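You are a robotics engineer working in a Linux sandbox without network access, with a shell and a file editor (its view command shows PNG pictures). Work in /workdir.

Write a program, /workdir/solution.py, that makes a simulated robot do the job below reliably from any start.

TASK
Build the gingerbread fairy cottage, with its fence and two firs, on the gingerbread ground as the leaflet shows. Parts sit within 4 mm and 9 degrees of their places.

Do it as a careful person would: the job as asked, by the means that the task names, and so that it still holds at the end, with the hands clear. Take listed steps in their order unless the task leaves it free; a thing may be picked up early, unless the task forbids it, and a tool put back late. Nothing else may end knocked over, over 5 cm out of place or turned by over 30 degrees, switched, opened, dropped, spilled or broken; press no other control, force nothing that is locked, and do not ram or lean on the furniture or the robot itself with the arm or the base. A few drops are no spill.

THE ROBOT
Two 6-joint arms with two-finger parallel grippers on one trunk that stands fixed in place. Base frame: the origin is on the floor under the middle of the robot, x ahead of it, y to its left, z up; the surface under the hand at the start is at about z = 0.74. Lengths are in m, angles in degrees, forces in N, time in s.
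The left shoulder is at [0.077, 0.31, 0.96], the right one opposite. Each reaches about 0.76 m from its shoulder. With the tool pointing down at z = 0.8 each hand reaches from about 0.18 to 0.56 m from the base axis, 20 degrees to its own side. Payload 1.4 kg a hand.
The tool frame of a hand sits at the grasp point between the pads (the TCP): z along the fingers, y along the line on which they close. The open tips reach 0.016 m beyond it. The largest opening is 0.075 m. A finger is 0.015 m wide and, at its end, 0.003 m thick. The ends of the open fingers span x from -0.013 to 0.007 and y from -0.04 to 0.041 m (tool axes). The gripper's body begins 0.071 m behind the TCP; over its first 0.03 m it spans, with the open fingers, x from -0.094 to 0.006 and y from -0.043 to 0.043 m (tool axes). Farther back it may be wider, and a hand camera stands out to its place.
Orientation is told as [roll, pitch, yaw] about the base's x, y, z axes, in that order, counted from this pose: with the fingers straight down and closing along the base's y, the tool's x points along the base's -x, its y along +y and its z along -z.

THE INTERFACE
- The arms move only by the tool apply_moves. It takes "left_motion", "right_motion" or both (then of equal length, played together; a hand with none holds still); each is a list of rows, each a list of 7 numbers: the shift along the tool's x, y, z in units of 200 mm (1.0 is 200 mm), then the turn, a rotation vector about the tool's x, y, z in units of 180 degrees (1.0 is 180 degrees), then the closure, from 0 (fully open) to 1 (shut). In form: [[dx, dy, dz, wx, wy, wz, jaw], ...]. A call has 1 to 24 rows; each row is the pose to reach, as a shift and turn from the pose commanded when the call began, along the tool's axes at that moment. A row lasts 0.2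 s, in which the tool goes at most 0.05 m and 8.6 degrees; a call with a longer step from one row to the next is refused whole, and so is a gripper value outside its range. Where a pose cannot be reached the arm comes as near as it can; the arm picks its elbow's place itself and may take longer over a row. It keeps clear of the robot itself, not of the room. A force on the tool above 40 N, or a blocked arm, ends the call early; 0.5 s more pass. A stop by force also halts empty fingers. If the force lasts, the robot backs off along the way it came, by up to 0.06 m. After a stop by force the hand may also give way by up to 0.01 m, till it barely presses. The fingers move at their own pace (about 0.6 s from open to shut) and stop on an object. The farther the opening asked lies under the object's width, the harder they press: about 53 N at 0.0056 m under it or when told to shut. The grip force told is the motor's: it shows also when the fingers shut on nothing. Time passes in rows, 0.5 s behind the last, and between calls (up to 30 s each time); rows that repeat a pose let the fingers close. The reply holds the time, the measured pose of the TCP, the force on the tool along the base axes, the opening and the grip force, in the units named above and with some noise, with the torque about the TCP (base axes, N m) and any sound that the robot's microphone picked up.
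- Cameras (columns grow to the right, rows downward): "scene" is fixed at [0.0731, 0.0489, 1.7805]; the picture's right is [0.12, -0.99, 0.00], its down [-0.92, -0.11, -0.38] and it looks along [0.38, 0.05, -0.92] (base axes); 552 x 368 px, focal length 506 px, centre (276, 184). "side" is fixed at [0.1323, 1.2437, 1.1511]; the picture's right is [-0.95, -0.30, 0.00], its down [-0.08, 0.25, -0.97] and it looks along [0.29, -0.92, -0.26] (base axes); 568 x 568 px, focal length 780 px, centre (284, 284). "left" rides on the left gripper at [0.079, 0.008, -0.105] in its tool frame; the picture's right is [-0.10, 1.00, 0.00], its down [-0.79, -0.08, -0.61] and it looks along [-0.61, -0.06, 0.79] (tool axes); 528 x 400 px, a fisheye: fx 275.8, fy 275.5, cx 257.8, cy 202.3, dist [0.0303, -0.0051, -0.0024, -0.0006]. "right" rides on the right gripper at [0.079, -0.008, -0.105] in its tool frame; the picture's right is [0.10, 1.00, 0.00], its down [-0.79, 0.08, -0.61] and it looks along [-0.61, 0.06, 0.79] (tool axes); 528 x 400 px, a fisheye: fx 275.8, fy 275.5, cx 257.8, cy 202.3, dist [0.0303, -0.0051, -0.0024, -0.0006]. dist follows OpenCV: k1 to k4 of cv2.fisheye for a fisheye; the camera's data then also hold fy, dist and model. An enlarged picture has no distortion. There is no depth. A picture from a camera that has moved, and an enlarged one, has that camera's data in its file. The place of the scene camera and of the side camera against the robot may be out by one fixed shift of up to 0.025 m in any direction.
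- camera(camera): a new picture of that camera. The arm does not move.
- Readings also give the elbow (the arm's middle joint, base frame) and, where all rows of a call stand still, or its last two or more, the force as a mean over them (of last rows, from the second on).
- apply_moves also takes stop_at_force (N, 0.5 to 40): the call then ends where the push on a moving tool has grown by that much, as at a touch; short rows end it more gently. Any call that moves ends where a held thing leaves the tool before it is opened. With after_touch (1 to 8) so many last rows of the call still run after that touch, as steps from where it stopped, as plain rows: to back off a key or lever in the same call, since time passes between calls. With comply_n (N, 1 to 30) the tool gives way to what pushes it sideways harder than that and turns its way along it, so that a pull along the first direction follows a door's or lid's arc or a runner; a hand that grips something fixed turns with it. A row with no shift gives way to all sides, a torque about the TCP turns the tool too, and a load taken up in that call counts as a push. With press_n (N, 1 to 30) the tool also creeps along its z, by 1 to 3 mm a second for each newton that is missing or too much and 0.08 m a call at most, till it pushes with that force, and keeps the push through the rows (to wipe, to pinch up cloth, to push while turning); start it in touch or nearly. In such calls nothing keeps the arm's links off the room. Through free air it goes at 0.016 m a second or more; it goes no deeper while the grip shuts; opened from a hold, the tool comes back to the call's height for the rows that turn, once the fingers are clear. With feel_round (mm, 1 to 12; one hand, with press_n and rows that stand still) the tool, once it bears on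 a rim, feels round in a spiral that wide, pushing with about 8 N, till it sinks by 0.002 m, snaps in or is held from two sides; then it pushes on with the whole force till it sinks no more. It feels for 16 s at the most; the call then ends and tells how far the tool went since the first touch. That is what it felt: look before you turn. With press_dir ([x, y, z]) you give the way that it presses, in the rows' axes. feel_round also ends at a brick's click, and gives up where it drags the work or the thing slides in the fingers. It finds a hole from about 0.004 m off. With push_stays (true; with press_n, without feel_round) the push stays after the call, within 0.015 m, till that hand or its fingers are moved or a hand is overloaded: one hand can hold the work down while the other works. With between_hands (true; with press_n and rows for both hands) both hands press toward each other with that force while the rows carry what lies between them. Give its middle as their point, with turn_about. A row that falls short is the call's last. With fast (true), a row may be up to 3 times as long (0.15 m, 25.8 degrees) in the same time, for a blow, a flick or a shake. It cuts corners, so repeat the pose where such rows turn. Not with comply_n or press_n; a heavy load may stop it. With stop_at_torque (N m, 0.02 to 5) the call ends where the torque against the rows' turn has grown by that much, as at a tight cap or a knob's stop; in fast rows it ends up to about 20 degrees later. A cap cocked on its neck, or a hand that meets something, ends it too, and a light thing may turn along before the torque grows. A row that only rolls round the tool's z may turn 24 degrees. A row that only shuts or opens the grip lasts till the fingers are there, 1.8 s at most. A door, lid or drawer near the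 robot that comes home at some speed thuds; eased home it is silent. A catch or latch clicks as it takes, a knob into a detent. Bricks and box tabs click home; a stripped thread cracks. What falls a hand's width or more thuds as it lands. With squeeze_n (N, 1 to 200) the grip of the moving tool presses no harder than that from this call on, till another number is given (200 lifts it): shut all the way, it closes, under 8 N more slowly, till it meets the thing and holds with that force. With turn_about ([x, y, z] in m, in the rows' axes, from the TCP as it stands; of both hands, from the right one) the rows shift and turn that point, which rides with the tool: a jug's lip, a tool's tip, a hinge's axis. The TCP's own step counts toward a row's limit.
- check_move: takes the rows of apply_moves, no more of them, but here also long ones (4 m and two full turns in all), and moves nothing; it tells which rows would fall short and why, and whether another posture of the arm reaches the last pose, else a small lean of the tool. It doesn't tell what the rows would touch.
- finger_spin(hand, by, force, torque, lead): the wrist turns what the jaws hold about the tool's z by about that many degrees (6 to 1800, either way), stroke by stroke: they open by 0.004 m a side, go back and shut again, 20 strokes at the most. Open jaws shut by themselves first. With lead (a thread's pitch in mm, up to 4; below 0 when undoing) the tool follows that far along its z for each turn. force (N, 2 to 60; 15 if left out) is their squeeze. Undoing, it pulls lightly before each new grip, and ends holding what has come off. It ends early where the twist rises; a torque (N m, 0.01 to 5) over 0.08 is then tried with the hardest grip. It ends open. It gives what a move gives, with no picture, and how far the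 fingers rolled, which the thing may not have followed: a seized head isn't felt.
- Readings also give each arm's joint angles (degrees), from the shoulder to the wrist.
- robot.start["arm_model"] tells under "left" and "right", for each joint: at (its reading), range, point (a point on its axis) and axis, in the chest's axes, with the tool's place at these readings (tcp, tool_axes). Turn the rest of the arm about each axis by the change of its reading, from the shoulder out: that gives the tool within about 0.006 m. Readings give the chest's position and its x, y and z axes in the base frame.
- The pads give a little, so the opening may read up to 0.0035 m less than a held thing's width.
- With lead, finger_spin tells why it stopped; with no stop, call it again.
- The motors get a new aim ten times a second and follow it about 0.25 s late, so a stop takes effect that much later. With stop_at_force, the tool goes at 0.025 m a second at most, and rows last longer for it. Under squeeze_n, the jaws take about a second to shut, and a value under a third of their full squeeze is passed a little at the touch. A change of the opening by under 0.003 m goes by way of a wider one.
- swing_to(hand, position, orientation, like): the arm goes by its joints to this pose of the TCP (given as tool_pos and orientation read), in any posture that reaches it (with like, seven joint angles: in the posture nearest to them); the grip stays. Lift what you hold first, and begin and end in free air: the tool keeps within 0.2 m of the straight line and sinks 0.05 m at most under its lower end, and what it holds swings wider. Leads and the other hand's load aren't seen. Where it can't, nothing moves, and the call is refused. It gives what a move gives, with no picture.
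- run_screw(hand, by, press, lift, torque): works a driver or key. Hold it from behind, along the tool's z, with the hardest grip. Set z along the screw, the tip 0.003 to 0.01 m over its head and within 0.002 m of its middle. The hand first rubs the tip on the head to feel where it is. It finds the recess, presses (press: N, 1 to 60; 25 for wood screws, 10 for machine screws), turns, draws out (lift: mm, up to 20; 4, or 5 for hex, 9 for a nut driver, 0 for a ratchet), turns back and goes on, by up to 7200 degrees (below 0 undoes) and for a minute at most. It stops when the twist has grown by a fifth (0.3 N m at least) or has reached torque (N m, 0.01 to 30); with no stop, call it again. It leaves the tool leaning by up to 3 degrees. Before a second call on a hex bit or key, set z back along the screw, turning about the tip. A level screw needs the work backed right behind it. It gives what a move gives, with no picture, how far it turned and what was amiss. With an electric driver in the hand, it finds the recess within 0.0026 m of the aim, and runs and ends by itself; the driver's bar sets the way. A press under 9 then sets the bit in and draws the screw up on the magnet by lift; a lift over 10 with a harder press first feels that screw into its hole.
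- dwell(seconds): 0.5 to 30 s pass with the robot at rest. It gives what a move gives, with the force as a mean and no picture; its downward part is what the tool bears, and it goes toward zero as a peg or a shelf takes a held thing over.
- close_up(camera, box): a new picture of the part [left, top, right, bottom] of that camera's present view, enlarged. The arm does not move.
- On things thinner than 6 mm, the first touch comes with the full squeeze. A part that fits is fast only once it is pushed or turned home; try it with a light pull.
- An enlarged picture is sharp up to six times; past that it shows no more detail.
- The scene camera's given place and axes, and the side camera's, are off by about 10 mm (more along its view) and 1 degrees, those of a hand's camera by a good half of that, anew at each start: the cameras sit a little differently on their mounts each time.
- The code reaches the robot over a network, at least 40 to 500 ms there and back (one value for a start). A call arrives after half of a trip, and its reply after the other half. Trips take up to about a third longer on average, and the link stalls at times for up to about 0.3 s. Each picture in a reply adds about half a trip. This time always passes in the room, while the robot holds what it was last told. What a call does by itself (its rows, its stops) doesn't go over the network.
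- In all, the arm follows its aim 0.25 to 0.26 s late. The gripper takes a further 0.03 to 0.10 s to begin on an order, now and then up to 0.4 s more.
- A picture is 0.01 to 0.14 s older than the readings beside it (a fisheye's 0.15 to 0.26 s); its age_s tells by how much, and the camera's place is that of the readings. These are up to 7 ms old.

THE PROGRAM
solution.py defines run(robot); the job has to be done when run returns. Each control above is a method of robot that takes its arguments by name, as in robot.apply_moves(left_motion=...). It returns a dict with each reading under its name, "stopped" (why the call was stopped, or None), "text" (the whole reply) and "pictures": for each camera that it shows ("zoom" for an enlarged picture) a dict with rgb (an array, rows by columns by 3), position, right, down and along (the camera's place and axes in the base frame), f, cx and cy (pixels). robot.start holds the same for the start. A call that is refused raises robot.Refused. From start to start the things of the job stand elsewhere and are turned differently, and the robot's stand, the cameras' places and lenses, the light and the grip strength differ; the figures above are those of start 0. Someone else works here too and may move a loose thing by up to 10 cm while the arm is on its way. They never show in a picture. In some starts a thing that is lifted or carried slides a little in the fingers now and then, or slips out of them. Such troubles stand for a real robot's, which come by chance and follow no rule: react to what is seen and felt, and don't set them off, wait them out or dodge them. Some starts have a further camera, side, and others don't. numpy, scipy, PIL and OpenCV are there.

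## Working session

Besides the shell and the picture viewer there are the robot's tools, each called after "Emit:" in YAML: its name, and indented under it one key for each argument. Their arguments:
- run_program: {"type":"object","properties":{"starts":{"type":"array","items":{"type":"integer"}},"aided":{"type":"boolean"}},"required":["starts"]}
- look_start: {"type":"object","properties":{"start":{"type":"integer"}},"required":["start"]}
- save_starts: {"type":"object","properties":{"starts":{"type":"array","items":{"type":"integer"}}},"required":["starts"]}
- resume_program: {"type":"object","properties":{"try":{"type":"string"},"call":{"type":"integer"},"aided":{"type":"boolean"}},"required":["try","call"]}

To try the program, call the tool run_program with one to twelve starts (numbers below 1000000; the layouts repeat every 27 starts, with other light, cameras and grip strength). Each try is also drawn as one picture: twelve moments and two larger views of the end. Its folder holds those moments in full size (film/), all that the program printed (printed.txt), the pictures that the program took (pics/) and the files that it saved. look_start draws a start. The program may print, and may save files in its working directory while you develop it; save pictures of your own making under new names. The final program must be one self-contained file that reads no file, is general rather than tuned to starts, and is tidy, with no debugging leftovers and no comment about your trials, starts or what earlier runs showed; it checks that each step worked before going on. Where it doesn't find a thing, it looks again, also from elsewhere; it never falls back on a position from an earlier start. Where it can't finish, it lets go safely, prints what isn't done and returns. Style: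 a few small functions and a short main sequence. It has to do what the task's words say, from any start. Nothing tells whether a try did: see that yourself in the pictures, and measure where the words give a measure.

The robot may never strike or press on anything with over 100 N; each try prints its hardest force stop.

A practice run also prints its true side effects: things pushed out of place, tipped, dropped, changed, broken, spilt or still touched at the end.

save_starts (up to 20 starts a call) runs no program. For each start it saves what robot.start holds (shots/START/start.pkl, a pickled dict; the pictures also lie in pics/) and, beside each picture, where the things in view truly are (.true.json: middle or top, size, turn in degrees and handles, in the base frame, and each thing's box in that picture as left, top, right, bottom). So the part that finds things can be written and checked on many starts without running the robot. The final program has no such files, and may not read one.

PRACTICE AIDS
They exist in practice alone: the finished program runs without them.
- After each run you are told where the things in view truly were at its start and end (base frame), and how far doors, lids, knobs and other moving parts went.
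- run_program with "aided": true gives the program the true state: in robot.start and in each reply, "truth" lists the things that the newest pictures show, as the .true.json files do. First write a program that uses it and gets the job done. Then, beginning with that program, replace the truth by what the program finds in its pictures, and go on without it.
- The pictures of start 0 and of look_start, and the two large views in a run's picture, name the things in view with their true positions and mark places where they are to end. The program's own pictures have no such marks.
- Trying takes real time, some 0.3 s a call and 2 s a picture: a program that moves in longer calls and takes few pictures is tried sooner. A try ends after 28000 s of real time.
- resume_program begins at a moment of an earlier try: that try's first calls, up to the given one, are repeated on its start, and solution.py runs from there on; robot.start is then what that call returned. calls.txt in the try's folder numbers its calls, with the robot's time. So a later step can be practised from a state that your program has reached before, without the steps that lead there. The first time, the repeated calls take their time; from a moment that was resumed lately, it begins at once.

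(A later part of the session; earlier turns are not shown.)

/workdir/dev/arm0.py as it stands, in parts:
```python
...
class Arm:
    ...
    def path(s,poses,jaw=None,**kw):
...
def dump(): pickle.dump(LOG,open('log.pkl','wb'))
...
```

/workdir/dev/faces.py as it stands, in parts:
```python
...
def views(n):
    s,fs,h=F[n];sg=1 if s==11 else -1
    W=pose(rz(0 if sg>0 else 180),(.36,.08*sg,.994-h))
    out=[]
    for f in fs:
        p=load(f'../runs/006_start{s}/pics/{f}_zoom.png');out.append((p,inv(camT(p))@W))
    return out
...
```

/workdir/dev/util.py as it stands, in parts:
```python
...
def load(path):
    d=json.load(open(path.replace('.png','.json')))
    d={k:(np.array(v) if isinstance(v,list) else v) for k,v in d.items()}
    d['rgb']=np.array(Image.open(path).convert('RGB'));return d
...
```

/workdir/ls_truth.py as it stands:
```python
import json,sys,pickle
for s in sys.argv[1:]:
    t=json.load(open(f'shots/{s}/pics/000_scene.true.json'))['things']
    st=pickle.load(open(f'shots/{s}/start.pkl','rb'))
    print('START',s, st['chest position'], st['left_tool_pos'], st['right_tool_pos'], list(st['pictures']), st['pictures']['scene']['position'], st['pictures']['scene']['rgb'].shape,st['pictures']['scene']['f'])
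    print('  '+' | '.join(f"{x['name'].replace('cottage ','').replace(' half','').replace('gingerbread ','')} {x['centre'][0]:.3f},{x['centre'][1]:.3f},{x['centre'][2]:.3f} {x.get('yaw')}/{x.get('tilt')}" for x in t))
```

View /workdir/v/a.png

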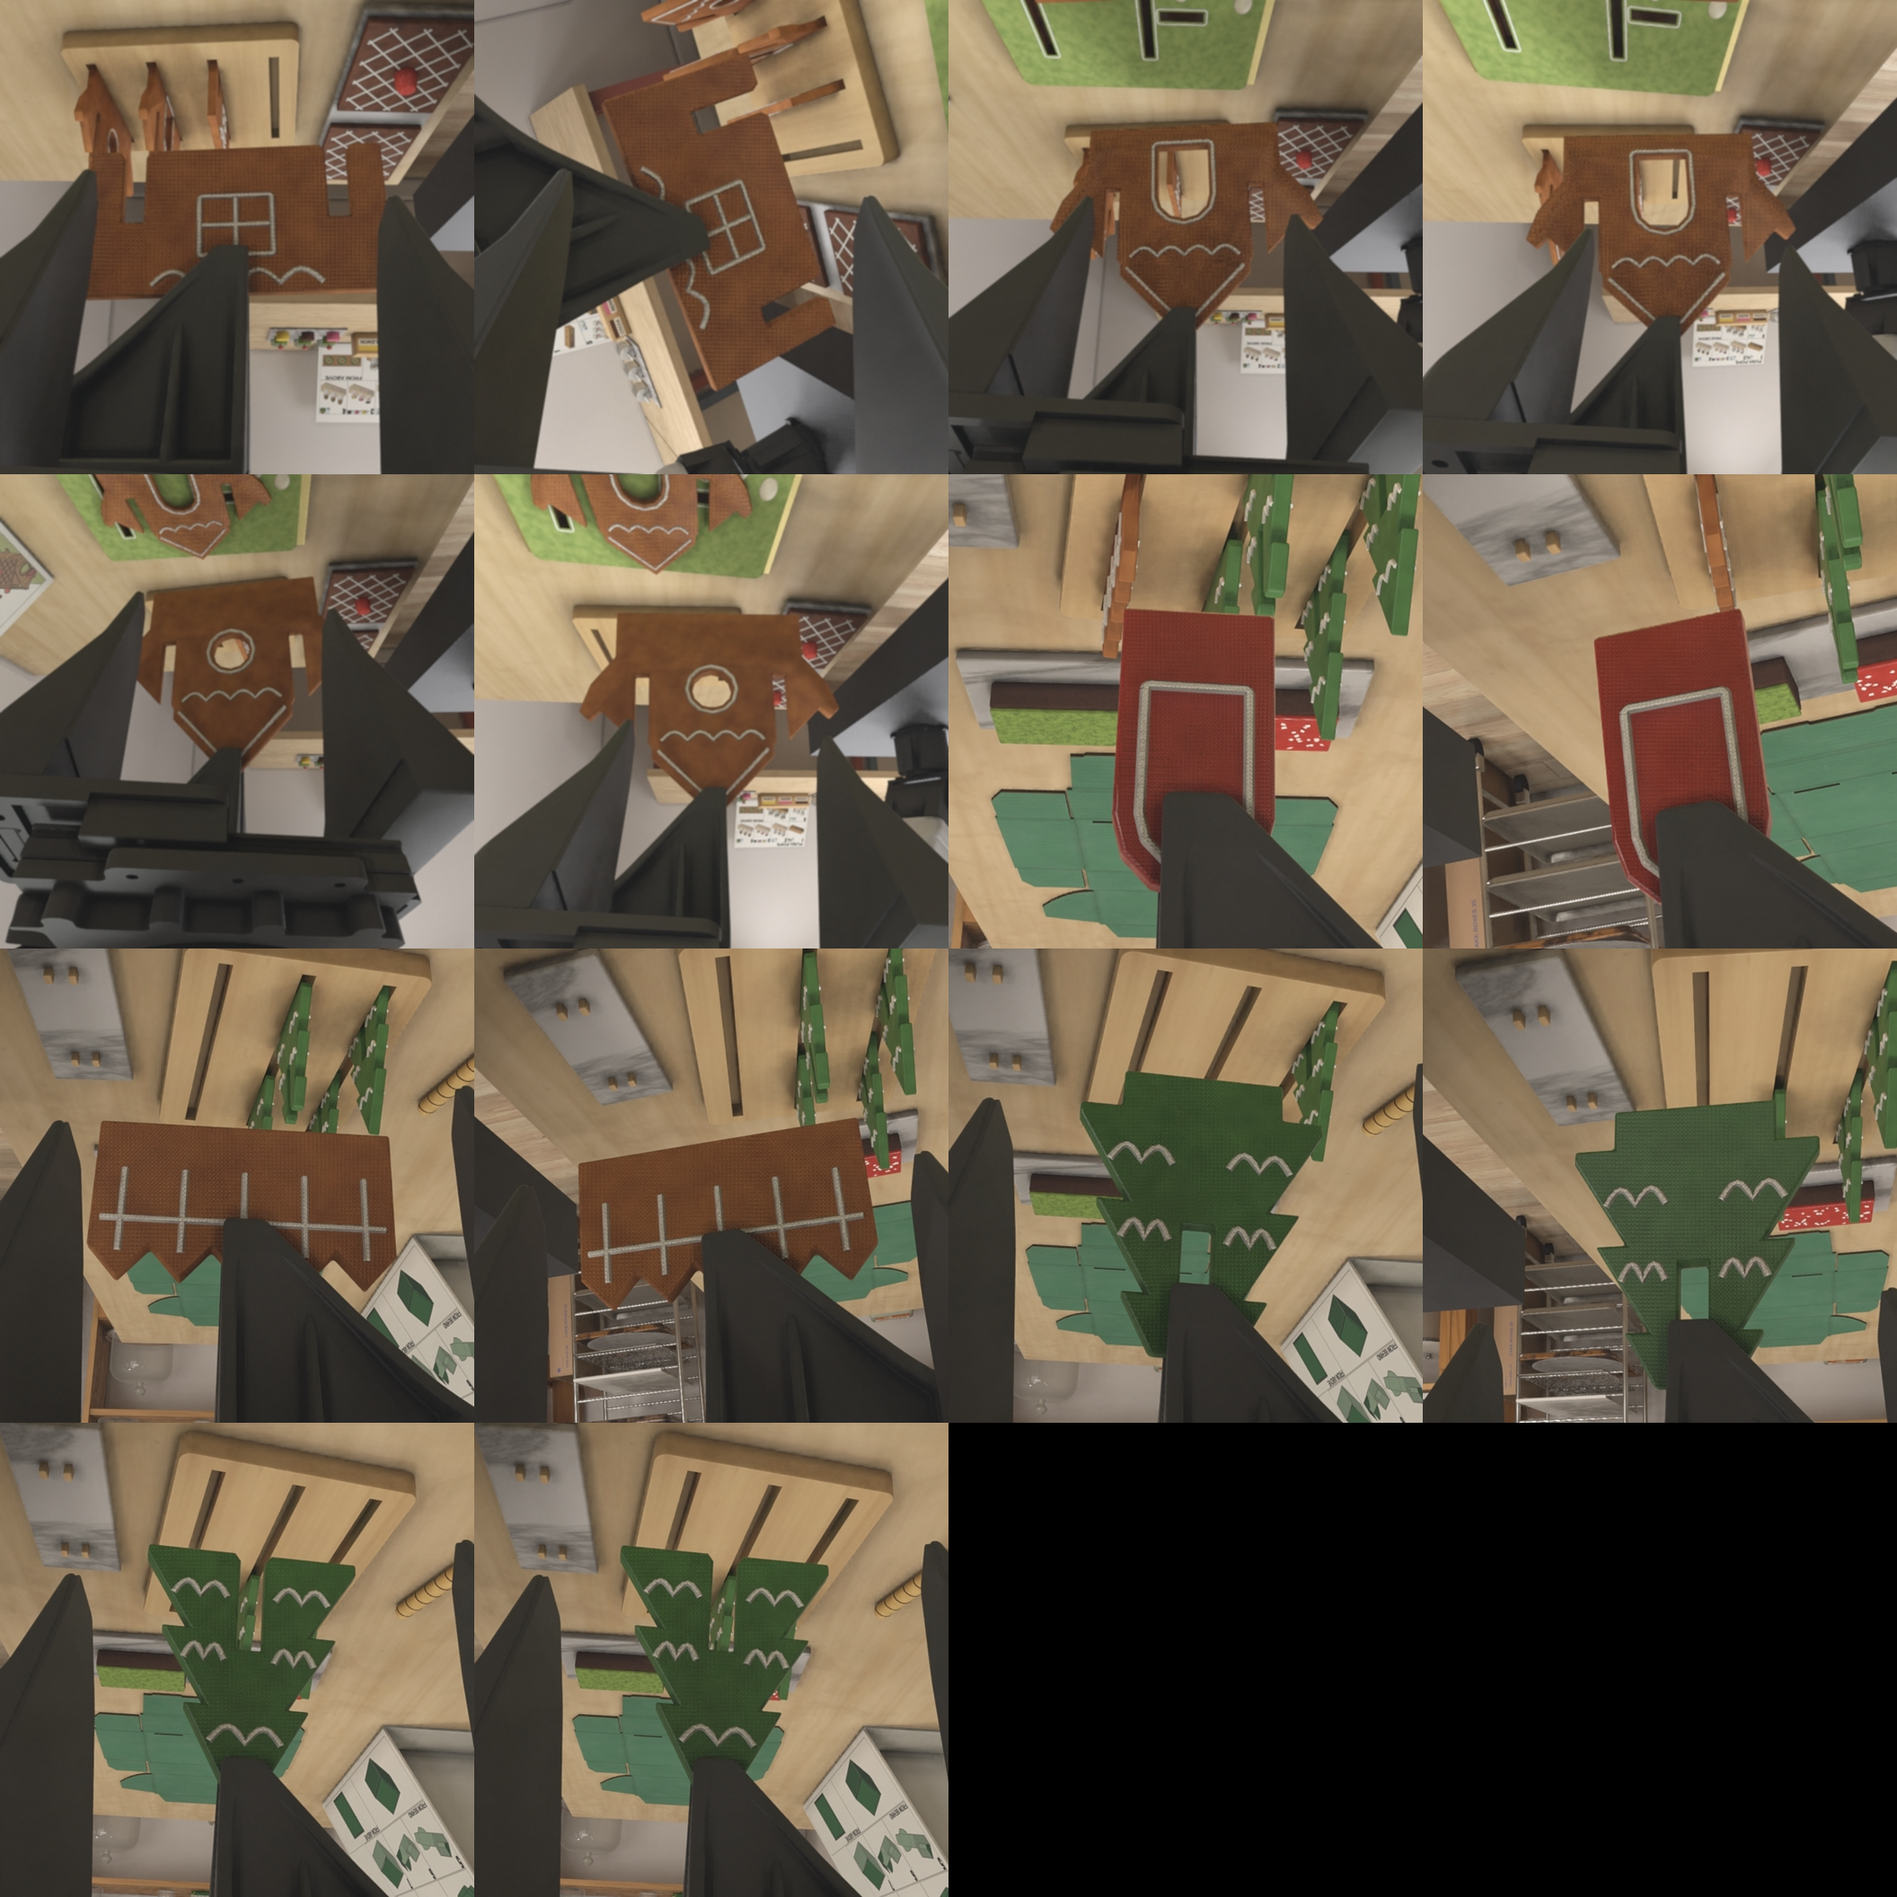

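```bash
cd /workdir
python3 - <<'E'
import json,glob,pickle
import numpy as np
for f in sorted(glob.glob('runs/006_start11/pics/01[0-5]*.json')):
    d=json.load(open(f));print(f,{k:v for k,v in d.items() if k not in('right','down','along')})
for s in range(14):
    st=pickle.load(open(f'shots/{s}/start.pkl','rb'))
    p=st['pictures']['left'];print(s,st['chest position'],st['chest axes'][0],p['rgb'].shape,p['f'],p['cx'],p['cy'],p.get('model'),p.get('dist'))
print(st.keys())
names=set()
for s in range(14):
    for c in('scene','side'):
        for x in json.load(open(f'shots/{s}/pics/000_{c}.true.json'))['things']: names.add(x['name'])
print(names)
E
sed -n 1,40p runs/006_start11/calls.txt | cut -c1-200
```

```text
runs/006_start11/pics/011_right.json {'position': [0.3584, -0.1211, 1.0446], 'f': 275.8, 'cx': 257.8, 'cy': 202.3, 'fy': 275.5, 'dist': [0.0303, -0.0051, -0.0024, -0.0006], 'model': 'fisheye', 'age_s': 0.2}
runs/006_start11/pics/012_zoom.json {'position': [0.3584, -0.1211, 1.0446], 'f': 614.2, 'cx': 266.2, 'cy': 263.2, 'age_s': 0.199}
runs/006_start11/pics/014_right.json {'position': [0.4094, -0.1105, 1.0436], 'f': 275.8, 'cx': 257.8, 'cy': 202.3, 'fy': 275.5, 'dist': [0.0303, -0.0051, -0.0024, -0.0006], 'model': 'fisheye', 'age_s': 0.221}
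runs/006_start11/pics/015_zoom.json {'position': [0.4094, -0.1105, 1.0436], 'f': 614.2, 'cx': 267.8, 'cy': 263.5, 'age_s': 0.211}
0 [0.0002, -0.0001, 0.96] [1.0, -0.0004, 0.0] (400, 528, 3) 275.8 257.8 202.3 fisheye [ 0.0303 -0.0051 -0.0024 -0.0006]
1 [0.0002, -0.0, 0.96] [1.0, -0.0004, 0.0] (400, 528, 3) 275.8 257.8 202.3 fisheye [ 0.0303 -0.0051 -0.0024 -0.0006]
2 [0.0, 0.0001, 0.9598] [1.0, 0.0, 0.0] (400, 528, 3) 275.8 257.8 202.3 fisheye [ 0.0303 -0.0051 -0.0024 -0.0006]
3 [0.0, -0.0001, 0.9599] [1.0, 0.0, 0.0] (400, 528, 3) 275.8 257.8 202.3 fisheye [ 0.0303 -0.0051 -0.0024 -0.0006]
4 [0.0, 0.0, 0.9599] [1.0, -0.0004, 0.0] (400, 528, 3) 275.8 257.8 202.3 fisheye [ 0.0303 -0.0051 -0.0024 -0.0006]
5 [0.0, -0.0001, 0.96] [1.0, -0.0004, 0.0] (400, 528, 3) 275.8 257.8 202.3 fisheye [ 0.0303 -0.0051 -0.0024 -0.0006]
6 [-0.0, -0.0001, 0.96] [1.0, -0.0004, 0.0] (400, 528, 3) 275.8 257.8 202.3 fisheye [ 0.0303 -0.0051 -0.0024 -0.0006]
7 [0.0, -0.0, 0.9601] [1.0, -0.0004, 0.0] (400, 528, 3) 275.8 257.8 202.3 fisheye [ 0.0303 -0.0051 -0.0024 -0.0006]
8 [-0.0002, 0.0001, 0.9601] [1.0, -0.0004, 0.0] (400, 528, 3) 275.8 257.8 202.3 fisheye [ 0.0303 -0.0051 -0.0024 -0.0006]
9 [-0.0001, -0.0, 0.9602] [1.0, -0.0004, 0.0] (400, 528, 3) 275.8 257.8 202.3 fisheye [ 0.0303 -0.0051 -0.0024 -0.0006]
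10 [-0.0, 0.0002, 0.96] [1.0, -0.0004, 0.0] (400, 528, 3) 275.8 257.8 202.3 fisheye [ 0.0303 -0.0051 -0.0024 -0.0006]
11 [0.0001, 0.0, 0.9601] [1.0, -0.0004, 0.0] (400, 528, 3) 275.8 257.8 202.3 fisheye [ 0.0303 -0.0051 -0.0024 -0.0006]
12 [-0.0003, 0.0, 0.9601] [1.0, -0.0004, 0.0] (400, 528, 3) 275.8 257.8 202.3 fisheye [ 0.0303 -0.0051 -0.0024 -0.0006]
13 [0.0, 0.0001, 0.96] [1.0, -0.0004, 0.0] (400, 528, 3) 275.8 257.8 202.3 fisheye [ 0.0303 -0.0051 -0.0024 -0.0006]
dict_keys(['stopped', 'text', 't', 'left_tool_pos', 'left_orientation', 'left_contact_force', 'left_moment', 'left_width', 'left_finger_force', 'left_joint angles', 'left_elbow', 'right_tool_pos', 'right_orientation', 'right_contact_force', 'right_moment', 'right_width', 'right_finger_force', 'right_joint angles', 'right_elbow', 'chest position', 'chest axes', 'pictures', 'arm_model'])
{'fir drying rack', 'forked fir half', 'pointed fir half', 'doorway gable', 'wafer ridge roll', 'cottage door', 'cottage fence', 'gingerbread ground', 'marble roof board', 'marble wafer board', 'green brownie box right front ear', 'cottage roof', 'marble brownie board', 'cottage wall', 'moss brownie', 'window gable'}
1 3.2 s apply_moves
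2 3.3 s camera
3 4.7 s apply_moves
4 7.7 s apply_moves
5 8.9 s apply_moves
6 9.0 s camera
7 12.4 s apply_moves
8 15.9 s apply_moves
9 16.0 s camera
10 16.1 s close_up
11 19.2 s apply_moves
12 19.2 s camera
13 19.3 s close_up
14 19.4 s camera
15 19.5 s close_up
16 24.0 s apply_moves
17 25.4 s apply_moves
18 26.5 s apply_moves
19 27.7 s apply_moves
20 30.9 s apply_moves
21 30.9 s camera
22 32.3 s apply_moves
23 34.7 s apply_moves
24 35.8 s apply_moves
25 35.9 s camera
26 39.3 s apply_moves
27 43.0 s apply_moves
28 43.0 s camera
29 43.1 s close_up
30 44.2 s apply_moves
31 44.2 s camera
32 44.3 s close_up
33 44.4 s camera
34 44.5 s close_up
35 47.9 s apply_moves
36 49.1 s apply_moves
37 50.2 s apply_moves
38 51.2 s apply_moves
39 54.8 s apply_moves
40 54.8 s camera
```

```bash
cd /workdir; python3 ls_truth.py 0 1 2 3 4 5 6 7 8 9 10 11 12 13 | grep -v START | sed -e 's/0\.\([0-9][0-9][0-9]\)/\1/g' -e 's/\.0\//\//g' | tr '|' '\n' | grep -E "ground|window|pointed|door |roll|roof [0-9]" | awk '{printf "%s;", $0} /roll/{print ""}' | sed -e 's/  */ /g' -e 's/window gable/wg/g' -e 's/pointed fir/pt/g' -e 's/wafer ridge //g'
```

```text
 ground 470,077,751 -9/0 ; wg 610,365,811 -111/4 ; door 451,-148,775 -95/0 ; pt 550,-168,792 -95/0 ; pt 540,-271,792 -95/0 ; roof 326,446,760 2/0 ; roof 331,296,760 2/0 ; roll 301,-168,752 88/98 ;
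 ground 528,126,751 -88/0 ; wg 625,452,811 -83/4 ; door 454,-169,775 -69/0 ; pt 551,-143,792 -69/0 ; pt 587,-241,792 -69/0 ; roof 322,551,760 102/0 ; roof 331,152,752 -6/0 ; roll 366,-278,754 -25/11 ;
 ground 537,172,751 -176/0 ; wg 655,400,811 -95/4 ; door 486,-133,775 -82/0 ; pt 586,-128,792 -82/0 ; pt 602,-231,792 -82/0 ; roof 437,607,760 -98/0 ; roof 376,447,760 -15/0 ; roll 604,-014,746 -81/0 ;
 ground 470,125,751 11/0 ; wg 618,396,811 -90/4 ; door 451,-117,775 -94/0 ; pt 550,-134,792 -94/0 ; pt 543,-237,792 -94/0 ; roof 341,620,760 -82/0 ; roof 350,408,760 -1/0 ; roll 635,-107,746 12/0 ;
 ground 522,049,751 -90/0 ; wg 709,398,811 -84/4 ; door 503,-226,775 -79/0 ; pt 603,-217,792 -79/0 ; pt 623,-319,792 -79/0 ; roof 382,487,760 64/0 ; roof 388,295,760 0/0 ; roll 354,-015,746 0/0 ;
 ground 526,104,751 -87/0 ; wg 599,443,811 -92/4 ; door 496,-146,775 -100/0 ; pt 593,-172,792 -100/0 ; pt 576,-275,792 -100/0 ; roof 344,510,760 1/0 ; roof 326,374,760 -175/0 ; roll 302,-120,754 103/11 ;
 ground 402,057,751 -165/0 ; wg 550,380,811 -77/4 ; door 429,-195,775 -74/0 ; pt 527,-176,792 -74/0 ; pt 557,-276,792 -74/0 ; roof 266,437,760 2/0 ; roof 270,287,760 2/0 ; roll 364,-176,747 -172/127 ;
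 ground 495,099,751 -95/0 ; wg 617,429,811 -88/4 ; door 458,-128,775 -90/0 ; pt 558,-138,792 -90/0 ; pt 558,-242,792 -90/0 ; roof 328,520,760 133/0 ; roof 344,354,760 4/0 ; roll 648,-346,746 123/0 ;
 ground 476,065,751 -93/0 ; wg 564,373,811 -100/4 ; door 476,-213,775 -100/0 ; pt 573,-239,792 -100/0 ; pt 555,-342,792 -100/0 ; roof 284,369,760 -155/0 ; roof 255,217,760 -176/0 ; roll 289,-143,761 -78/19 ;
 ground 359,-022,751 11/0 ; wg 536,333,811 -87/4 ; door 340,-245,775 -98/0 ; pt 438,-269,792 -98/0 ; pt 424,-372,792 -98/0 ; roof 227,378,760 -111/0 ; roof 232,226,760 39/0 ; roll 529,-337,746 -19/0 ;
 ground 518,013,751 -88/0 ; wg 605,293,811 -93/4 ; door 440,-235,775 -89/0 ; pt 540,-243,792 -89/0 ; pt 541,-347,792 -89/0 ; roof 350,423,760 -5/0 ; roof 337,273,760 -5/0 ; roll 627,-235,746 -33/0 ;
 ground 402,006,751 -91/0 ; wg 474,321,811 -87/4 ; door 346,-229,775 -91/0 ; pt 446,-241,792 -91/0 ; pt 444,-345,792 -91/0 ; roof 219,420,760 -1/0 ; roof 216,270,760 -1/0 ; roll 665,-317,746 -179/0 ;
 ground 498,110,751 -90/0 ; wg 621,426,811 -93/4 ; door 473,-116,775 -97/0 ; pt 571,-138,792 -97/0 ; pt 558,-242,792 -97/0 ; roof 354,476,760 -175/0 ; roof 317,284,760 179/7 ; roll 260,-122,747 138/115 ;
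 ground 514,094,751 -90/0 ; wg 617,425,811 -87/4 ; door 452,-169,775 -78/0 ; pt 552,-158,792 -78/0 ; pt 573,-260,792 -78/0 ; roof 338,515,760 1/0 ; roof 346,344,760 6/0 ; roll 306,001,746 -151/0 ;
```

```bash
mkdir -p /workdir/src; cd /workdir/src; cat > 10_geometry.py <<'E'
"""Builds the gingerbread fairy cottage in the order of its leaflet.

Every part is found and measured by fitting its outline and icing to pictures of the hand cameras.
One hand carries a part while the other watches it go into its place.
Lengths are in mm and angles in degrees; a pose is a 4 x 4 matrix, or a stack of them.
"""
import cv2
import numpy as np
from scipy.ndimage import gaussian_filter1d
from scipy.optimize import least_squares
from scipy.spatial.transform import Rotation

X, Y, Z = np.eye(3)
TABLE, RACKED, LAWN = 740.0, 746.0, 762.0  # heights: table, foot of a racked plate, top of the ground
RANDOM = np.random.default_rng(1)


class Trouble(Exception):
    """A step did not work."""


# ---------------------------------------------------------------- poses

def pose(shift=(0, 0, 0), turn=(0, 0, 0)):
    """The pose with this origin and this rotation vector."""
    shift, turn = np.broadcast_arrays(np.asarray(shift, float), np.asarray(turn, float))
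    T = np.zeros(shift.shape[:-1] + (4, 4))
    axes = Rotation.from_rotvec(np.radians(turn).reshape(-1, 3)).as_matrix()
    T[..., :3, :3] = axes.reshape(shift.shape + (3,))
    T[..., :3, 3] = shift
    T[..., 3, 3] = 1
    return T


def spin(axis, angle):
    return pose(turn=np.multiply.outer(angle, axis))


def nudge(six):
    """The pose for six numbers: a shift and a rotation vector."""
    return pose(six[..., :3], six[..., 3:])


def inv(T):
    return np.linalg.inv(T)


def gap(A, B):
    """The shift and the rotation vector from pose A to pose B, in A's axes."""
    D = inv(A) @ B
    turn = Rotation.from_matrix(D[..., :3, :3].reshape(-1, 3, 3)).as_rotvec(degrees=True)
    return np.concatenate([D[..., :3, 3], turn.reshape(D.shape[:-2] + (3,))], -1)


def put(T, points):
    """Points of the frame T, in the frame that T is told in."""
    return points @ np.swapaxes(T[..., :3, :3], -1, -2) + T[..., None, :3, 3]


def norm(v):
    return np.sqrt(np.einsum("...i,...i", v, v))


def unit(v):
    return v / (norm(v)[..., None] + 1e-12)


def grid(*axes):
    """All combinations of the axes' values, one to a row."""
    return np.stack(np.meshgrid(*axes, indexing="ij"), -1).reshape(-1, len(axes))


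def thin(rows, count):
    """At most about count of the rows, evenly spread."""
    return rows[::max(1, round(len(rows) / count))]


E
cat > 20_shapes.py <<'E'
# ---------------------------------------------------------------- shapes

def along(line, step):
    """Points spread along a polyline, with the direction of the line at each."""
    line = np.asarray(line, float)
    points, ways = [], []
    for a, b in zip(line, line[1:]):
        count = max(1, round(norm(b - a) / step))
        points += [a + (b - a) * (k + 0.5) / count for k in range(count)]
        ways += [unit(b - a)] * count
    return np.array(points), np.array(ways)


def lifted(flat, z):
    return np.c_[flat, np.full(len(flat), z)]


class Prism:
    """A counter-clockwise outline in x and y, with clockwise holes, that fills z from low to high."""

    def __init__(self, colour, outline, holes=(), low=-3.5, high=3.5):
        self.colour, self.low, self.high = colour, low, high
        self.loops = [np.array(loop, float) for loop in (outline, *holes)]
        self.corner = self.loops[0].min(0) - 30
        size = (self.loops[0].max(0) + 30 - self.corner) * 2
        inside = np.zeros(size[::-1].astype(int), np.uint8)
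        cv2.fillPoly(inside, [np.int32((loop - self.corner) * 32) for loop in self.loops], 1, shift=4)
        self.field = (cv2.distanceTransform(1 - inside, cv2.DIST_L2, 5)
                      - cv2.distanceTransform(inside, cv2.DIST_L2, 5)) / 2

    def rim(self, points):
        """How far the points lie outside the outline, seen along z."""
        cell = ((points[..., :2] - self.corner) * 2 + 0.5).astype(np.int32)
        rows, columns = self.field.shape
        return self.field[cell[..., 1].clip(0, rows - 1), cell[..., 0].clip(0, columns - 1)]

    def distance(self, points):
        return np.maximum(self.rim(points), np.maximum(self.low - points[..., 2], points[..., 2] - self.high))

    def edges(self, step):
        """Points on the edges: for each its place, the edge's direction and the normals of its two faces."""
        rows = []
        for loop in self.loops:
            points, ways = along([*loop, loop[0]], step)
            ways = lifted(ways, 0)
            for z, face in (self.low, -Z), (self.high, Z):
                rows.append(np.stack([lifted(points, z), ways, np.cross(ways, Z), face + 0 * ways], 1))
            sides = np.cross(lifted(unit(np.roll(loop, -1, 0) - loop), 0), Z)
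            if self.high - self.low > 10:
                for z in np.arange(self.low + step / 2, self.high, step):
                    rows.append(np.stack([lifted(loop, z), Z + 0 * sides, sides, np.roll(sides, 1, 0)], 1))
        return np.concatenate(rows)

    def faces(self, step):
        """Points spread over the inside of both faces."""
        low, high = self.loops[0].min(0), self.loops[0].max(0)
        flat = grid(*[np.arange(a + (b - a) % step / 2, b, step) for a, b in zip(low, high)])
        flat = flat[self.rim(flat) < -2]
        return np.r_[lifted(flat, self.low), lifted(flat, self.high)]


class Shape:
    """Prisms, with lines of icing on the faces of the first."""

    def __init__(self, name, prisms, icing=(), step=3.0):
        self.name, self.prisms, body = name, prisms, prisms[0]
        self.edges = [prism.edges(step) for prism in prisms]
        self.icing = np.zeros((0, 3, 3))  # place, direction, normal of the face
        for line in icing:
            points, ways = along(line, step)
            for z, face in (body.low, -Z), (body.high, Z):
                rows = [lifted(points, z) + BEAD * face, lifted(ways, 0), np.tile(face, (len(points), 1))]
                self.icing = np.r_[self.icing, np.stack(rows, 1)]
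        self.cloud = np.concatenate([e[:, 0] for e in self.edges] + [prism.faces(8) for prism in prisms])
        self.middle = (self.cloud.min(0) + self.cloud.max(0)) / 2
        self.radius = norm(self.cloud - self.middle).max()

    def distance(self, points):
        return np.min([prism.distance(points) for prism in self.prisms], 0)


def mirrored(*half):
    """The whole outline for its right half."""
    return [*half, *[(-x, y) for x, y in half[::-1] if x]]


def arc(x, y, radius, start, end, pieces):
    angles = np.radians(np.linspace(start, end, pieces + 1))
    return [(x + radius * np.cos(a), y + radius * np.sin(a)) for a in angles]


def frame(x, y, half_x, half_y):
    return [(x + a * half_x, y + b * half_y) for a, b in ((1, -1), (1, 1), (-1, 1), (-1, -1), (1, -1))]


def scallops(left, right, y, count, sag):
    """A line that hangs in bows between two ends."""
    t = np.linspace(0, count, 4 * count + 1)
    return np.c_[left + (right - left) * t / count, y - sag * np.abs(np.sin(np.pi * t))]


BEAD = 0.4  # height of an icing line's middle over its face
E
cat > 25_parts.py <<'E'
GABLE = mirrored((58, 0), (58, 32), (78, 62), (72, 70), (65, 65), (45.5, 86), (45.5, 42), (36.5, 42), (36.5, 93), (35, 95), (0, 130))
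GABLE_ICING = [[(-33, 91), (0, 124), (33, 91)], scallops(-30, 30, 86, 4, 6)]
DOORWAY_GABLE = Shape("doorway gable", [Prism("ginger", GABLE, [[(16, 14), (-16, 14), *arc(0, 47, 16, 180, 0, 6)]])],
                      GABLE_ICING + [[(18, 12), (-18, 12), *arc(0, 47, 18, 180, 0, 6), (18, 12)]])
WINDOW_GABLE = Shape("window gable", [Prism("ginger", GABLE, [arc(0, 52, 13, 360, 30, 11)])],
                     GABLE_ICING + [arc(0, 52, 15, 0, 360, 12)])
WALL = Shape("wall", [Prism("ginger", mirrored((33.5, 0), (35.5, 2), (35.5, 30), (44.5, 30), (44.5, 2), (46.5, 0), (58, 0), (58, 60)))],
             [frame(0, 32.5, 14, 12.5), [(0, 20), (0, 45)], [(-14, 32.5), (14, 32.5)], scallops(-32, 32, 56, 4, 5)])
DOOR = Shape("door", [Prism("red", [(-15, 0), (15, 0), *arc(0, 43, 15, 0, 180, 6)])],
             [[(-10, 16), (10, 16), *arc(0, 43, 10, 0, 180, 6), (-10, 16)]])
FENCE = Shape("fence", [Prism("ginger", mirrored((45, 0), (45, 41), (36, 50), (27, 41), (18, 50), (9, 41), (0, 50)))],
              [[(x, 15), (x, 41)] for x in range(-36, 37, 18)] + [[(-42, 31), (42, 31)]])
FORK = Shape("forked fir", [Prism("fir", mirrored((24, 0), (24, 12), (36, 12), (20, 42), (28, 42), (14, 66), (20, 66), (9, 84), (4.5, 84), (4.5, 48)))],
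             [scallops(s * 9, s * 27, 25, 2, 5) for s in (1, -1)])
POINT = Shape("pointed fir", [Prism("fir", mirrored((4.5, 36), (4.5, 2), (6.5, 0), (36, 0), (20, 30), (28, 30), (14, 56), (20, 56), (0, 92)))],
              [scallops(s * 9, s * 27, 13, 2, 5) for s in (1, -1)])
RINGS = [(-55, 65, 61, 6), (-55, -15, 61, 6), (-76, -41, 6, 18), (0, -80, 48, 6), (95, 52, 27, 6), (98, -45, 27, 6)]
GROUND = Shape("ground", [Prism("lawn", frame(0, 0, 150, 100)[:4], low=-18, high=0)], [frame(*ring) for ring in RINGS], step=4)


E
cat > 30_vision.py <<'E'
# ---------------------------------------------------------------- measuring in pictures

# log(red / green) and log(green / blue) of each material under neutral light
COLOURS = dict(ginger=(0.61, 0.62), red=(1.4, 0.1), fir=(-0.53, 0.75), lawn=(-0.16, 0.81),
               cocoa=(0.64, 0.22), wafer=(0.22, 0.58))


class View:
    """An undistorted picture with the pose of its camera."""

    def __init__(self, picture, T, cast=(0, 0), blockers=()):
        self.T, self.f, self.centre = T, picture["f"], np.array([picture["cx"], picture["cy"]])
        self.blockers = blockers
        rgb = cv2.GaussianBlur(np.float32(picture["rgb"]), (0, 0), 0.8)
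        red, green, blue = cv2.split(np.log(rgb + 3))
        self.layers = cv2.merge([red - green - cast[0], green - blue - cast[1], green / 2, np.log(rgb[..., 2] + 30)])

    def pixels(self, seen):
        """Where points of the camera's frame show."""
        return self.centre + self.f * seen[..., :2] / np.maximum(seen[..., 2:], 1)


def sample(image, pixels):
    pixels = np.float32(pixels)
    return cv2.remap(image, pixels[..., 0], pixels[..., 1], cv2.INTER_LINEAR)


def likeness(layers, colour):
    """From 0 to 1, how well a colour matches a material."""
    wanted = np.float32(COLOURS[colour])
    off = norm(layers[..., :2] - wanted) / (0.08 + 0.2 * norm(wanted))
    return 1 / (1 + off ** 4)


def in_sight(eye, points, blockers):
    """Which points no blocker hides. A blocker is a shape with its pose."""
    rays = points[:, None] + unit(eye - points)[:, None] * np.arange(3.0, norm(eye - points).max(), 5)[:, None]
    free = np.ones(len(points), bool)
    for shape, T in blockers:
        local = put(inv(T), rays)
        near = norm(local - shape.middle) < shape.radius
        free[np.nonzero(near)[0][shape.distance(local[near]) < -0.5]] = False
    return free


def features(shape, T, eye, blockers):
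    """The icing and the outlines that show from the eye: (is icing, colour, rows of place, direction, outward)."""
    local = put(inv(T), eye[None])[0]
    facing = np.einsum("ni,ni->n", shape.icing[:, 2], unit(local - shape.icing[:, 0]))
    groups = [(True, shape.prisms[0].colour, shape.icing[facing > 0.2])]
    for prism, edges in zip(shape.prisms, shape.edges):
        facing = np.einsum("nki,ni->nk", edges[:, 2:], local - edges[:, 0])
        outline = edges[facing.prod(1) < 0]
        groups.append((False, prism.colour, np.concatenate([outline[:, :2], outline[:, 2:].sum(1, keepdims=True)], 1)))
    return [(icing, colour, rows[in_sight(eye, put(T, rows[:, 0]), blockers)])
            for icing, colour, rows in groups if len(rows)]


def trace(view, T, icing, colour, rows, reach):
    """Seeks each feature across its line, up to reach from where it should show.

    Gives rows of the place on the shape, the line's normal in the picture and the pixel found,
    and how many features lie in the picture at all.
    """
    seen = inv(view.T) @ T
    place = put(seen, rows[:, 0])
    pixel, ahead, outward = (view.pixels(place + step) for step in
                             (0, rows[:, 1] @ seen[:3, :3].T, rows[:, 2] @ seen[:3, :3].T))
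    normal = unit(ahead - pixel) @ np.array([[0, 1], [-1, 0]])
    normal *= np.where(np.einsum("ni,ni->n", normal, outward - pixel) < 0, -1, 1)[:, None]
    shown = np.all((pixel > 4) & (pixel < np.array(view.layers.shape[1::-1]) - 5), 1)
    if not shown.any():
        return np.zeros((0, 7)), 0
    rows, pixel, normal = rows[shown], pixel[shown], normal[shown]
    step = max(0.25 * view.f / np.median(place[:, 2]), 0.4)  # pixels for a quarter of a mm
    span = 8 if icing else 5
    count = round(4 * reach) + span
    offsets = np.arange(-count, count + 1) * step
    profile = sample(view.layers, pixel[:, None] + offsets[:, None] * normal[:, None])
    match = likeness(profile, colour)
    before, here, after = np.s_[:, :-2 * span], np.s_[:, span:-span], np.s_[:, 2 * span:]
    if icing:
        bright = gaussian_filter1d(profile[..., 3], 2, axis=1)
        gate = (bright[here] - np.maximum(bright[before], bright[after])) * np.maximum(match[before], match[after]) / 0.3
        strength = bright[here]
    else:
        strength = norm(gaussian_filter1d(profile[..., :3], 1.5, axis=1, order=1))[here]
        gate = match[before] - match[after]
    peak = (strength[:, 1:-1] >= strength[:, :-2]) & (strength[:, 1:-1] > strength[:, 2:]) & (gate[:, 1:-1] > 0.3)
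    offsets = offsets[span:-span]
    merit = peak * np.minimum(gate[:, 1:-1], 1) * (2 - np.abs(offsets[1:-1]) / offsets[-1])
    found = np.nonzero(peak.any(1))[0]
    best = merit[found].argmax(1) + 1
    a, b, c = (strength[found, best + k] for k in (-1, 0, 1))
    offset = offsets[best] + step * 0.5 * (a - c) / (a - 2 * b + c)
    return np.c_[rows[found, 0], normal[found], pixel[found] + offset[:, None] * normal[found]], len(rows)


def misses(view, T, traced):
    """By how many mm the traced features miss, and how that changes with the thing's pose and the camera's."""
    seen = inv(view.T) @ T
    place, normal = put(seen, traced[:, :3]), traced[:, 3:5]
    miss = np.einsum("ni,ni->n", view.pixels(place) - traced[:, 5:], normal) * place[:, 2] / view.f
    slope = np.c_[normal, -np.einsum("ni,ni->n", normal, place[:, :2]) / place[:, 2]]
    own = slope @ seen[:3, :3]
    return miss, np.c_[own, np.radians(np.cross(traced[:, :3], own))], -np.c_[slope, np.radians(np.cross(place, slope))]


def fit(things, views, doubt=(1, 1, 1, 0.2, 0.2, 0.2), reaches=(5, 4, 3, 2, 1.5, 1, 1)):
    """Adjusts things and cameras together until the shapes lie on the pictures.

    things: for each its shape, its presumed pose and how far that may be off (six numbers, own axes);
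    doubt tells the same of the cameras. Gives the poses, and the share of each thing's features that agree.
    """
    shapes = [shape for shape, _, _ in things]
    presumed = np.array([T for _, T, _ in things] + [view.T for view in views])
    weights = 1 / np.square(np.concatenate([off for _, _, off in things] + [doubt] * len(views)))
    poses = presumed.copy()
    groups = [(k, len(things) + j, group) for k, shape in enumerate(shapes) for j, view in enumerate(views)
              for group in features(shape, poses[k], view.T[:3, 3], [*zip(shapes, poses), *view.blockers])]
    for reach in reaches:
        traces = [(k, j, *trace(views[j - len(things)], poses[k], *group, reach)) for k, j, group in groups if len(group[2])]
        for _ in range(3):
            H, g = np.diag(weights), weights * gap(presumed, poses).ravel()
            agree, shown = np.zeros(len(things)), np.full(len(things), 20.0)
            for k, j, traced, count in traces:
                miss, *slopes = misses(views[j - len(things)], poses[k], traced)
                J, at = np.hstack(slopes), np.r_[6 * k:6 * k + 6, 6 * j:6 * j + 6]
                weighted = J.T * (2 / (1 + (miss / (0.35 * reach)) ** 2) ** 2)
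                H[np.ix_(at, at)] += weighted @ J
                g[at] += weighted @ miss
                agree[k] += np.sum(np.abs(miss) < 0.6)
                shown[k] += count
            poses = poses @ nudge(-np.linalg.solve(H, g).reshape(-1, 6))
            for view, T in zip(views, poses[len(things):]):
                view.T = T
    return poses[:len(things)], agree / shown


E
cat > ../build.sh <<'E'
#!/bin/bash
# build.sh [dev appendix] : main.py = src/*.py ; solution.py = main.py (+ appendix)
cd /workdir; cat src/*.py > main.py
if [ "$1" = none ]; then exit; fi
cat main.py $1 > solution.py
E
chmod +x ../build.sh; ../build.sh none; cd ../dev; cat > dv.py <<'E'
import sys,json,pickle,time
sys.path.insert(0,'/workdir')
import main as M
from main import *
from PIL import Image
np.set_printoptions(precision=2,suppress=True,linewidth=170)
def load(path):
    d=json.load(open(path.replace('.png','.json')))
    d={k:(np.array(v) if isinstance(v,list) else v) for k,v in d.items()}
    d['rgb']=np.array(Image.open(path).convert('RGB'));return d
def camT(p):
    R=np.c_[p['right'],p['down'],p['along']];u,_,v=np.linalg.svd(R)
    T=np.eye(4);T[:3,:3]=u@v;T[:3,3]=np.array(p['position'])*1e3;return T
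def save(f,im): Image.fromarray(np.uint8(im)).save(f)
def tile(ims,cols,f=None):
    h=max(i.shape[0] for i in ims);w=max(i.shape[1] for i in ims);rows=-(-len(ims)//cols)
    o=np.zeros((h*rows,w*cols,3),np.uint8)
    for k,i in enumerate(ims): o[k//cols*h:k//cols*h+i.shape[0],k%cols*w:k%cols*w+i.shape[1]]=i
    if f: save(f,o)
    return o
def rectify(rgb,view,T,xr,yr,z,s=6,lines=(),gridstep=10,gain=1.4):
    xs=np.arange(xr[0],xr[1],1/s)+.5/s;ys=np.arange(yr[1],yr[0],-1/s)-.5/s
    A,B=np.meshgrid(xs,ys)
    uv=view.pixels(put(inv(view.T)@T,np.stack([A,B,0*A+z],-1))).astype(np.float32)
    im=np.uint8(np.clip(cv2.remap(rgb,uv[...,0],uv[...,1],cv2.INTER_CUBIC)*gain,0,255))
    o=im.copy()
    if gridstep:
      for x in range(int(np.ceil(xr[0]/gridstep))*gridstep,int(xr[1]),gridstep):
        u=int((x-xr[0])*s);cv2.line(o,(u,0),(u,im.shape[0]),(0,255,255),1)
      for y in range(int(np.ceil(yr[0]/gridstep))*gridstep,int(yr[1]),gridstep):
        v=int((yr[1]-y)*s);cv2.line(o,(0,v),(im.shape[1],v),(0,255,255),1)
      im=cv2.addWeighted(im,.7,o,.3,0)
      for x in range(int(np.ceil(xr[0]/10))*10,int(xr[1]),10): cv2.putText(im,str(x),(int((x-xr[0])*s)+1,10),0,.4,(0,0,255))
      for y in range(int(np.ceil(yr[0]/10))*10,int(yr[1]),10): cv2.putText(im,str(y),(0,int((yr[1]-y)*s)-2),0,.4,(0,0,255))
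    for p in lines:
        cv2.circle(im,(int(((p[0]-xr[0])*s-.5)*8),int(((yr[1]-p[1])*s-.5)*8)),10,(0,80,255),-1,cv2.LINE_AA,3)
    return im
def overlay(rgb,view,items,scale=1):
    im=cv2.resize(np.uint8(rgb),None,fx=scale,fy=scale,interpolation=cv2.INTER_CUBIC)
    for shape,T in items:
        for icing,colour,rows in features(shape,T,view.T[:3,3],list(items)+list(view.blockers)):
            for u,v in (view.pixels(put(inv(view.T)@T,rows[:,0]))+.5)*scale-.5:
                if abs(u)<5e3 and abs(v)<5e3: cv2.circle(im,(int(u*8),int(v*8)),8,(255,0,255) if icing else (0,255,255),-1,cv2.LINE_AA,3)
    return im
E
cat > t1.py <<'E'
from dv import *
F={'wall':(11,['012','015'],60,WALL),'dgab':(11,['035','038'],130,DOORWAY_GABLE),'wgab':(11,['057','061'],130,WINDOW_GABLE),'door':(9,['012','016'],58,DOOR),'fence':(9,['036','039'],50,FENCE),'fork':(9,['059','063'],84,FORK),'point':(9,['083','086'],92,POINT)}
ims=[];out={}
for n,(s,fs,h,shape) in F.items():
    sg=1 if s==11 else -1
    W=pose((360,80*sg,994-h))@spin(Z,0 if sg>0 else 180)@spin(X,90)
    for f in fs:
        p=load(f'../runs/006_start{s}/pics/{f}_zoom.png');v=View(p,camT(p))
        best=(-1,)
        for k in range(40):
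            T0=W@nudge(RANDOM.normal(size=6)*[14,14,14,3,3,8]) if best[0]<.3 else best[1]@nudge(RANDOM.normal(size=6)*[2,2,5,3,3,2])
            (T,),(q,)=fit([(shape,T0,(30,30,30,10,10,20))],[v],doubt=[1e-3]*6,reaches=(14,12,10,8,6,4,3,2,2,1))
            if q>best[0] and norm(gap(W,T)[:3])<60 and norm(gap(W,T)[3:5])<15: best=(q,T)
        print(n,f,round(best[0],2),gap(W,best[1]));out[n,f]=(s,best[1])
        ims.append(overlay(p['rgb'],v,[(shape,best[1])]))
pickle.dump(out,open('t1.pkl','wb'))
tile(ims,4,'../v/a.png')
E
time python3 t1.py
```

```text
wall 012 0.42 [ 1.07 -5.12  4.87 -2.03  3.06  0.85]
wall 015 0.36 [ 2.23 -8.    1.09 -1.6   2.01 -0.16]
dgab 035 0.34 [ 3.19 -7.29  5.83  0.46  2.6   1.21]
dgab 038 0.29 [ 3.83 -7.59  6.66 -0.58  3.06  0.83]
wgab 057 0.37 [ 3.95 -8.82  5.15  0.12  2.45  0.98]
wgab 061 0.36 [  3.43 -10.51   4.86  -0.09   2.9    0.14]
door 012 0.01 [-3.97 -3.42  0.77 -0.21  2.25  5.4 ]
door 016 0.01 [10.12  8.55  9.09  2.07  5.9  -3.56]
fence 036 0.58 [-2.41  3.63 -8.42 -0.61 -3.39 -1.42]
fence 039 0.61 [ -1.23   5.47 -10.64   0.66  -1.84  -2.09]
fork 059 0.1 [ -4.98   4.53 -20.23   2.26  -5.53  -0.5 ]
fork 063 0.0 [  3.45   1.74 -16.52  -1.67   4.18  -5.97]
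point 083 0.16 [-4.18  7.49 -8.09  5.95 -2.44 -1.65]
point 086 0.14 [-4.09 13.89  3.24 -0.99  5.02 -5.98]
real	0m50.583s
user	0m50.111s
sys	0m0.308s
```

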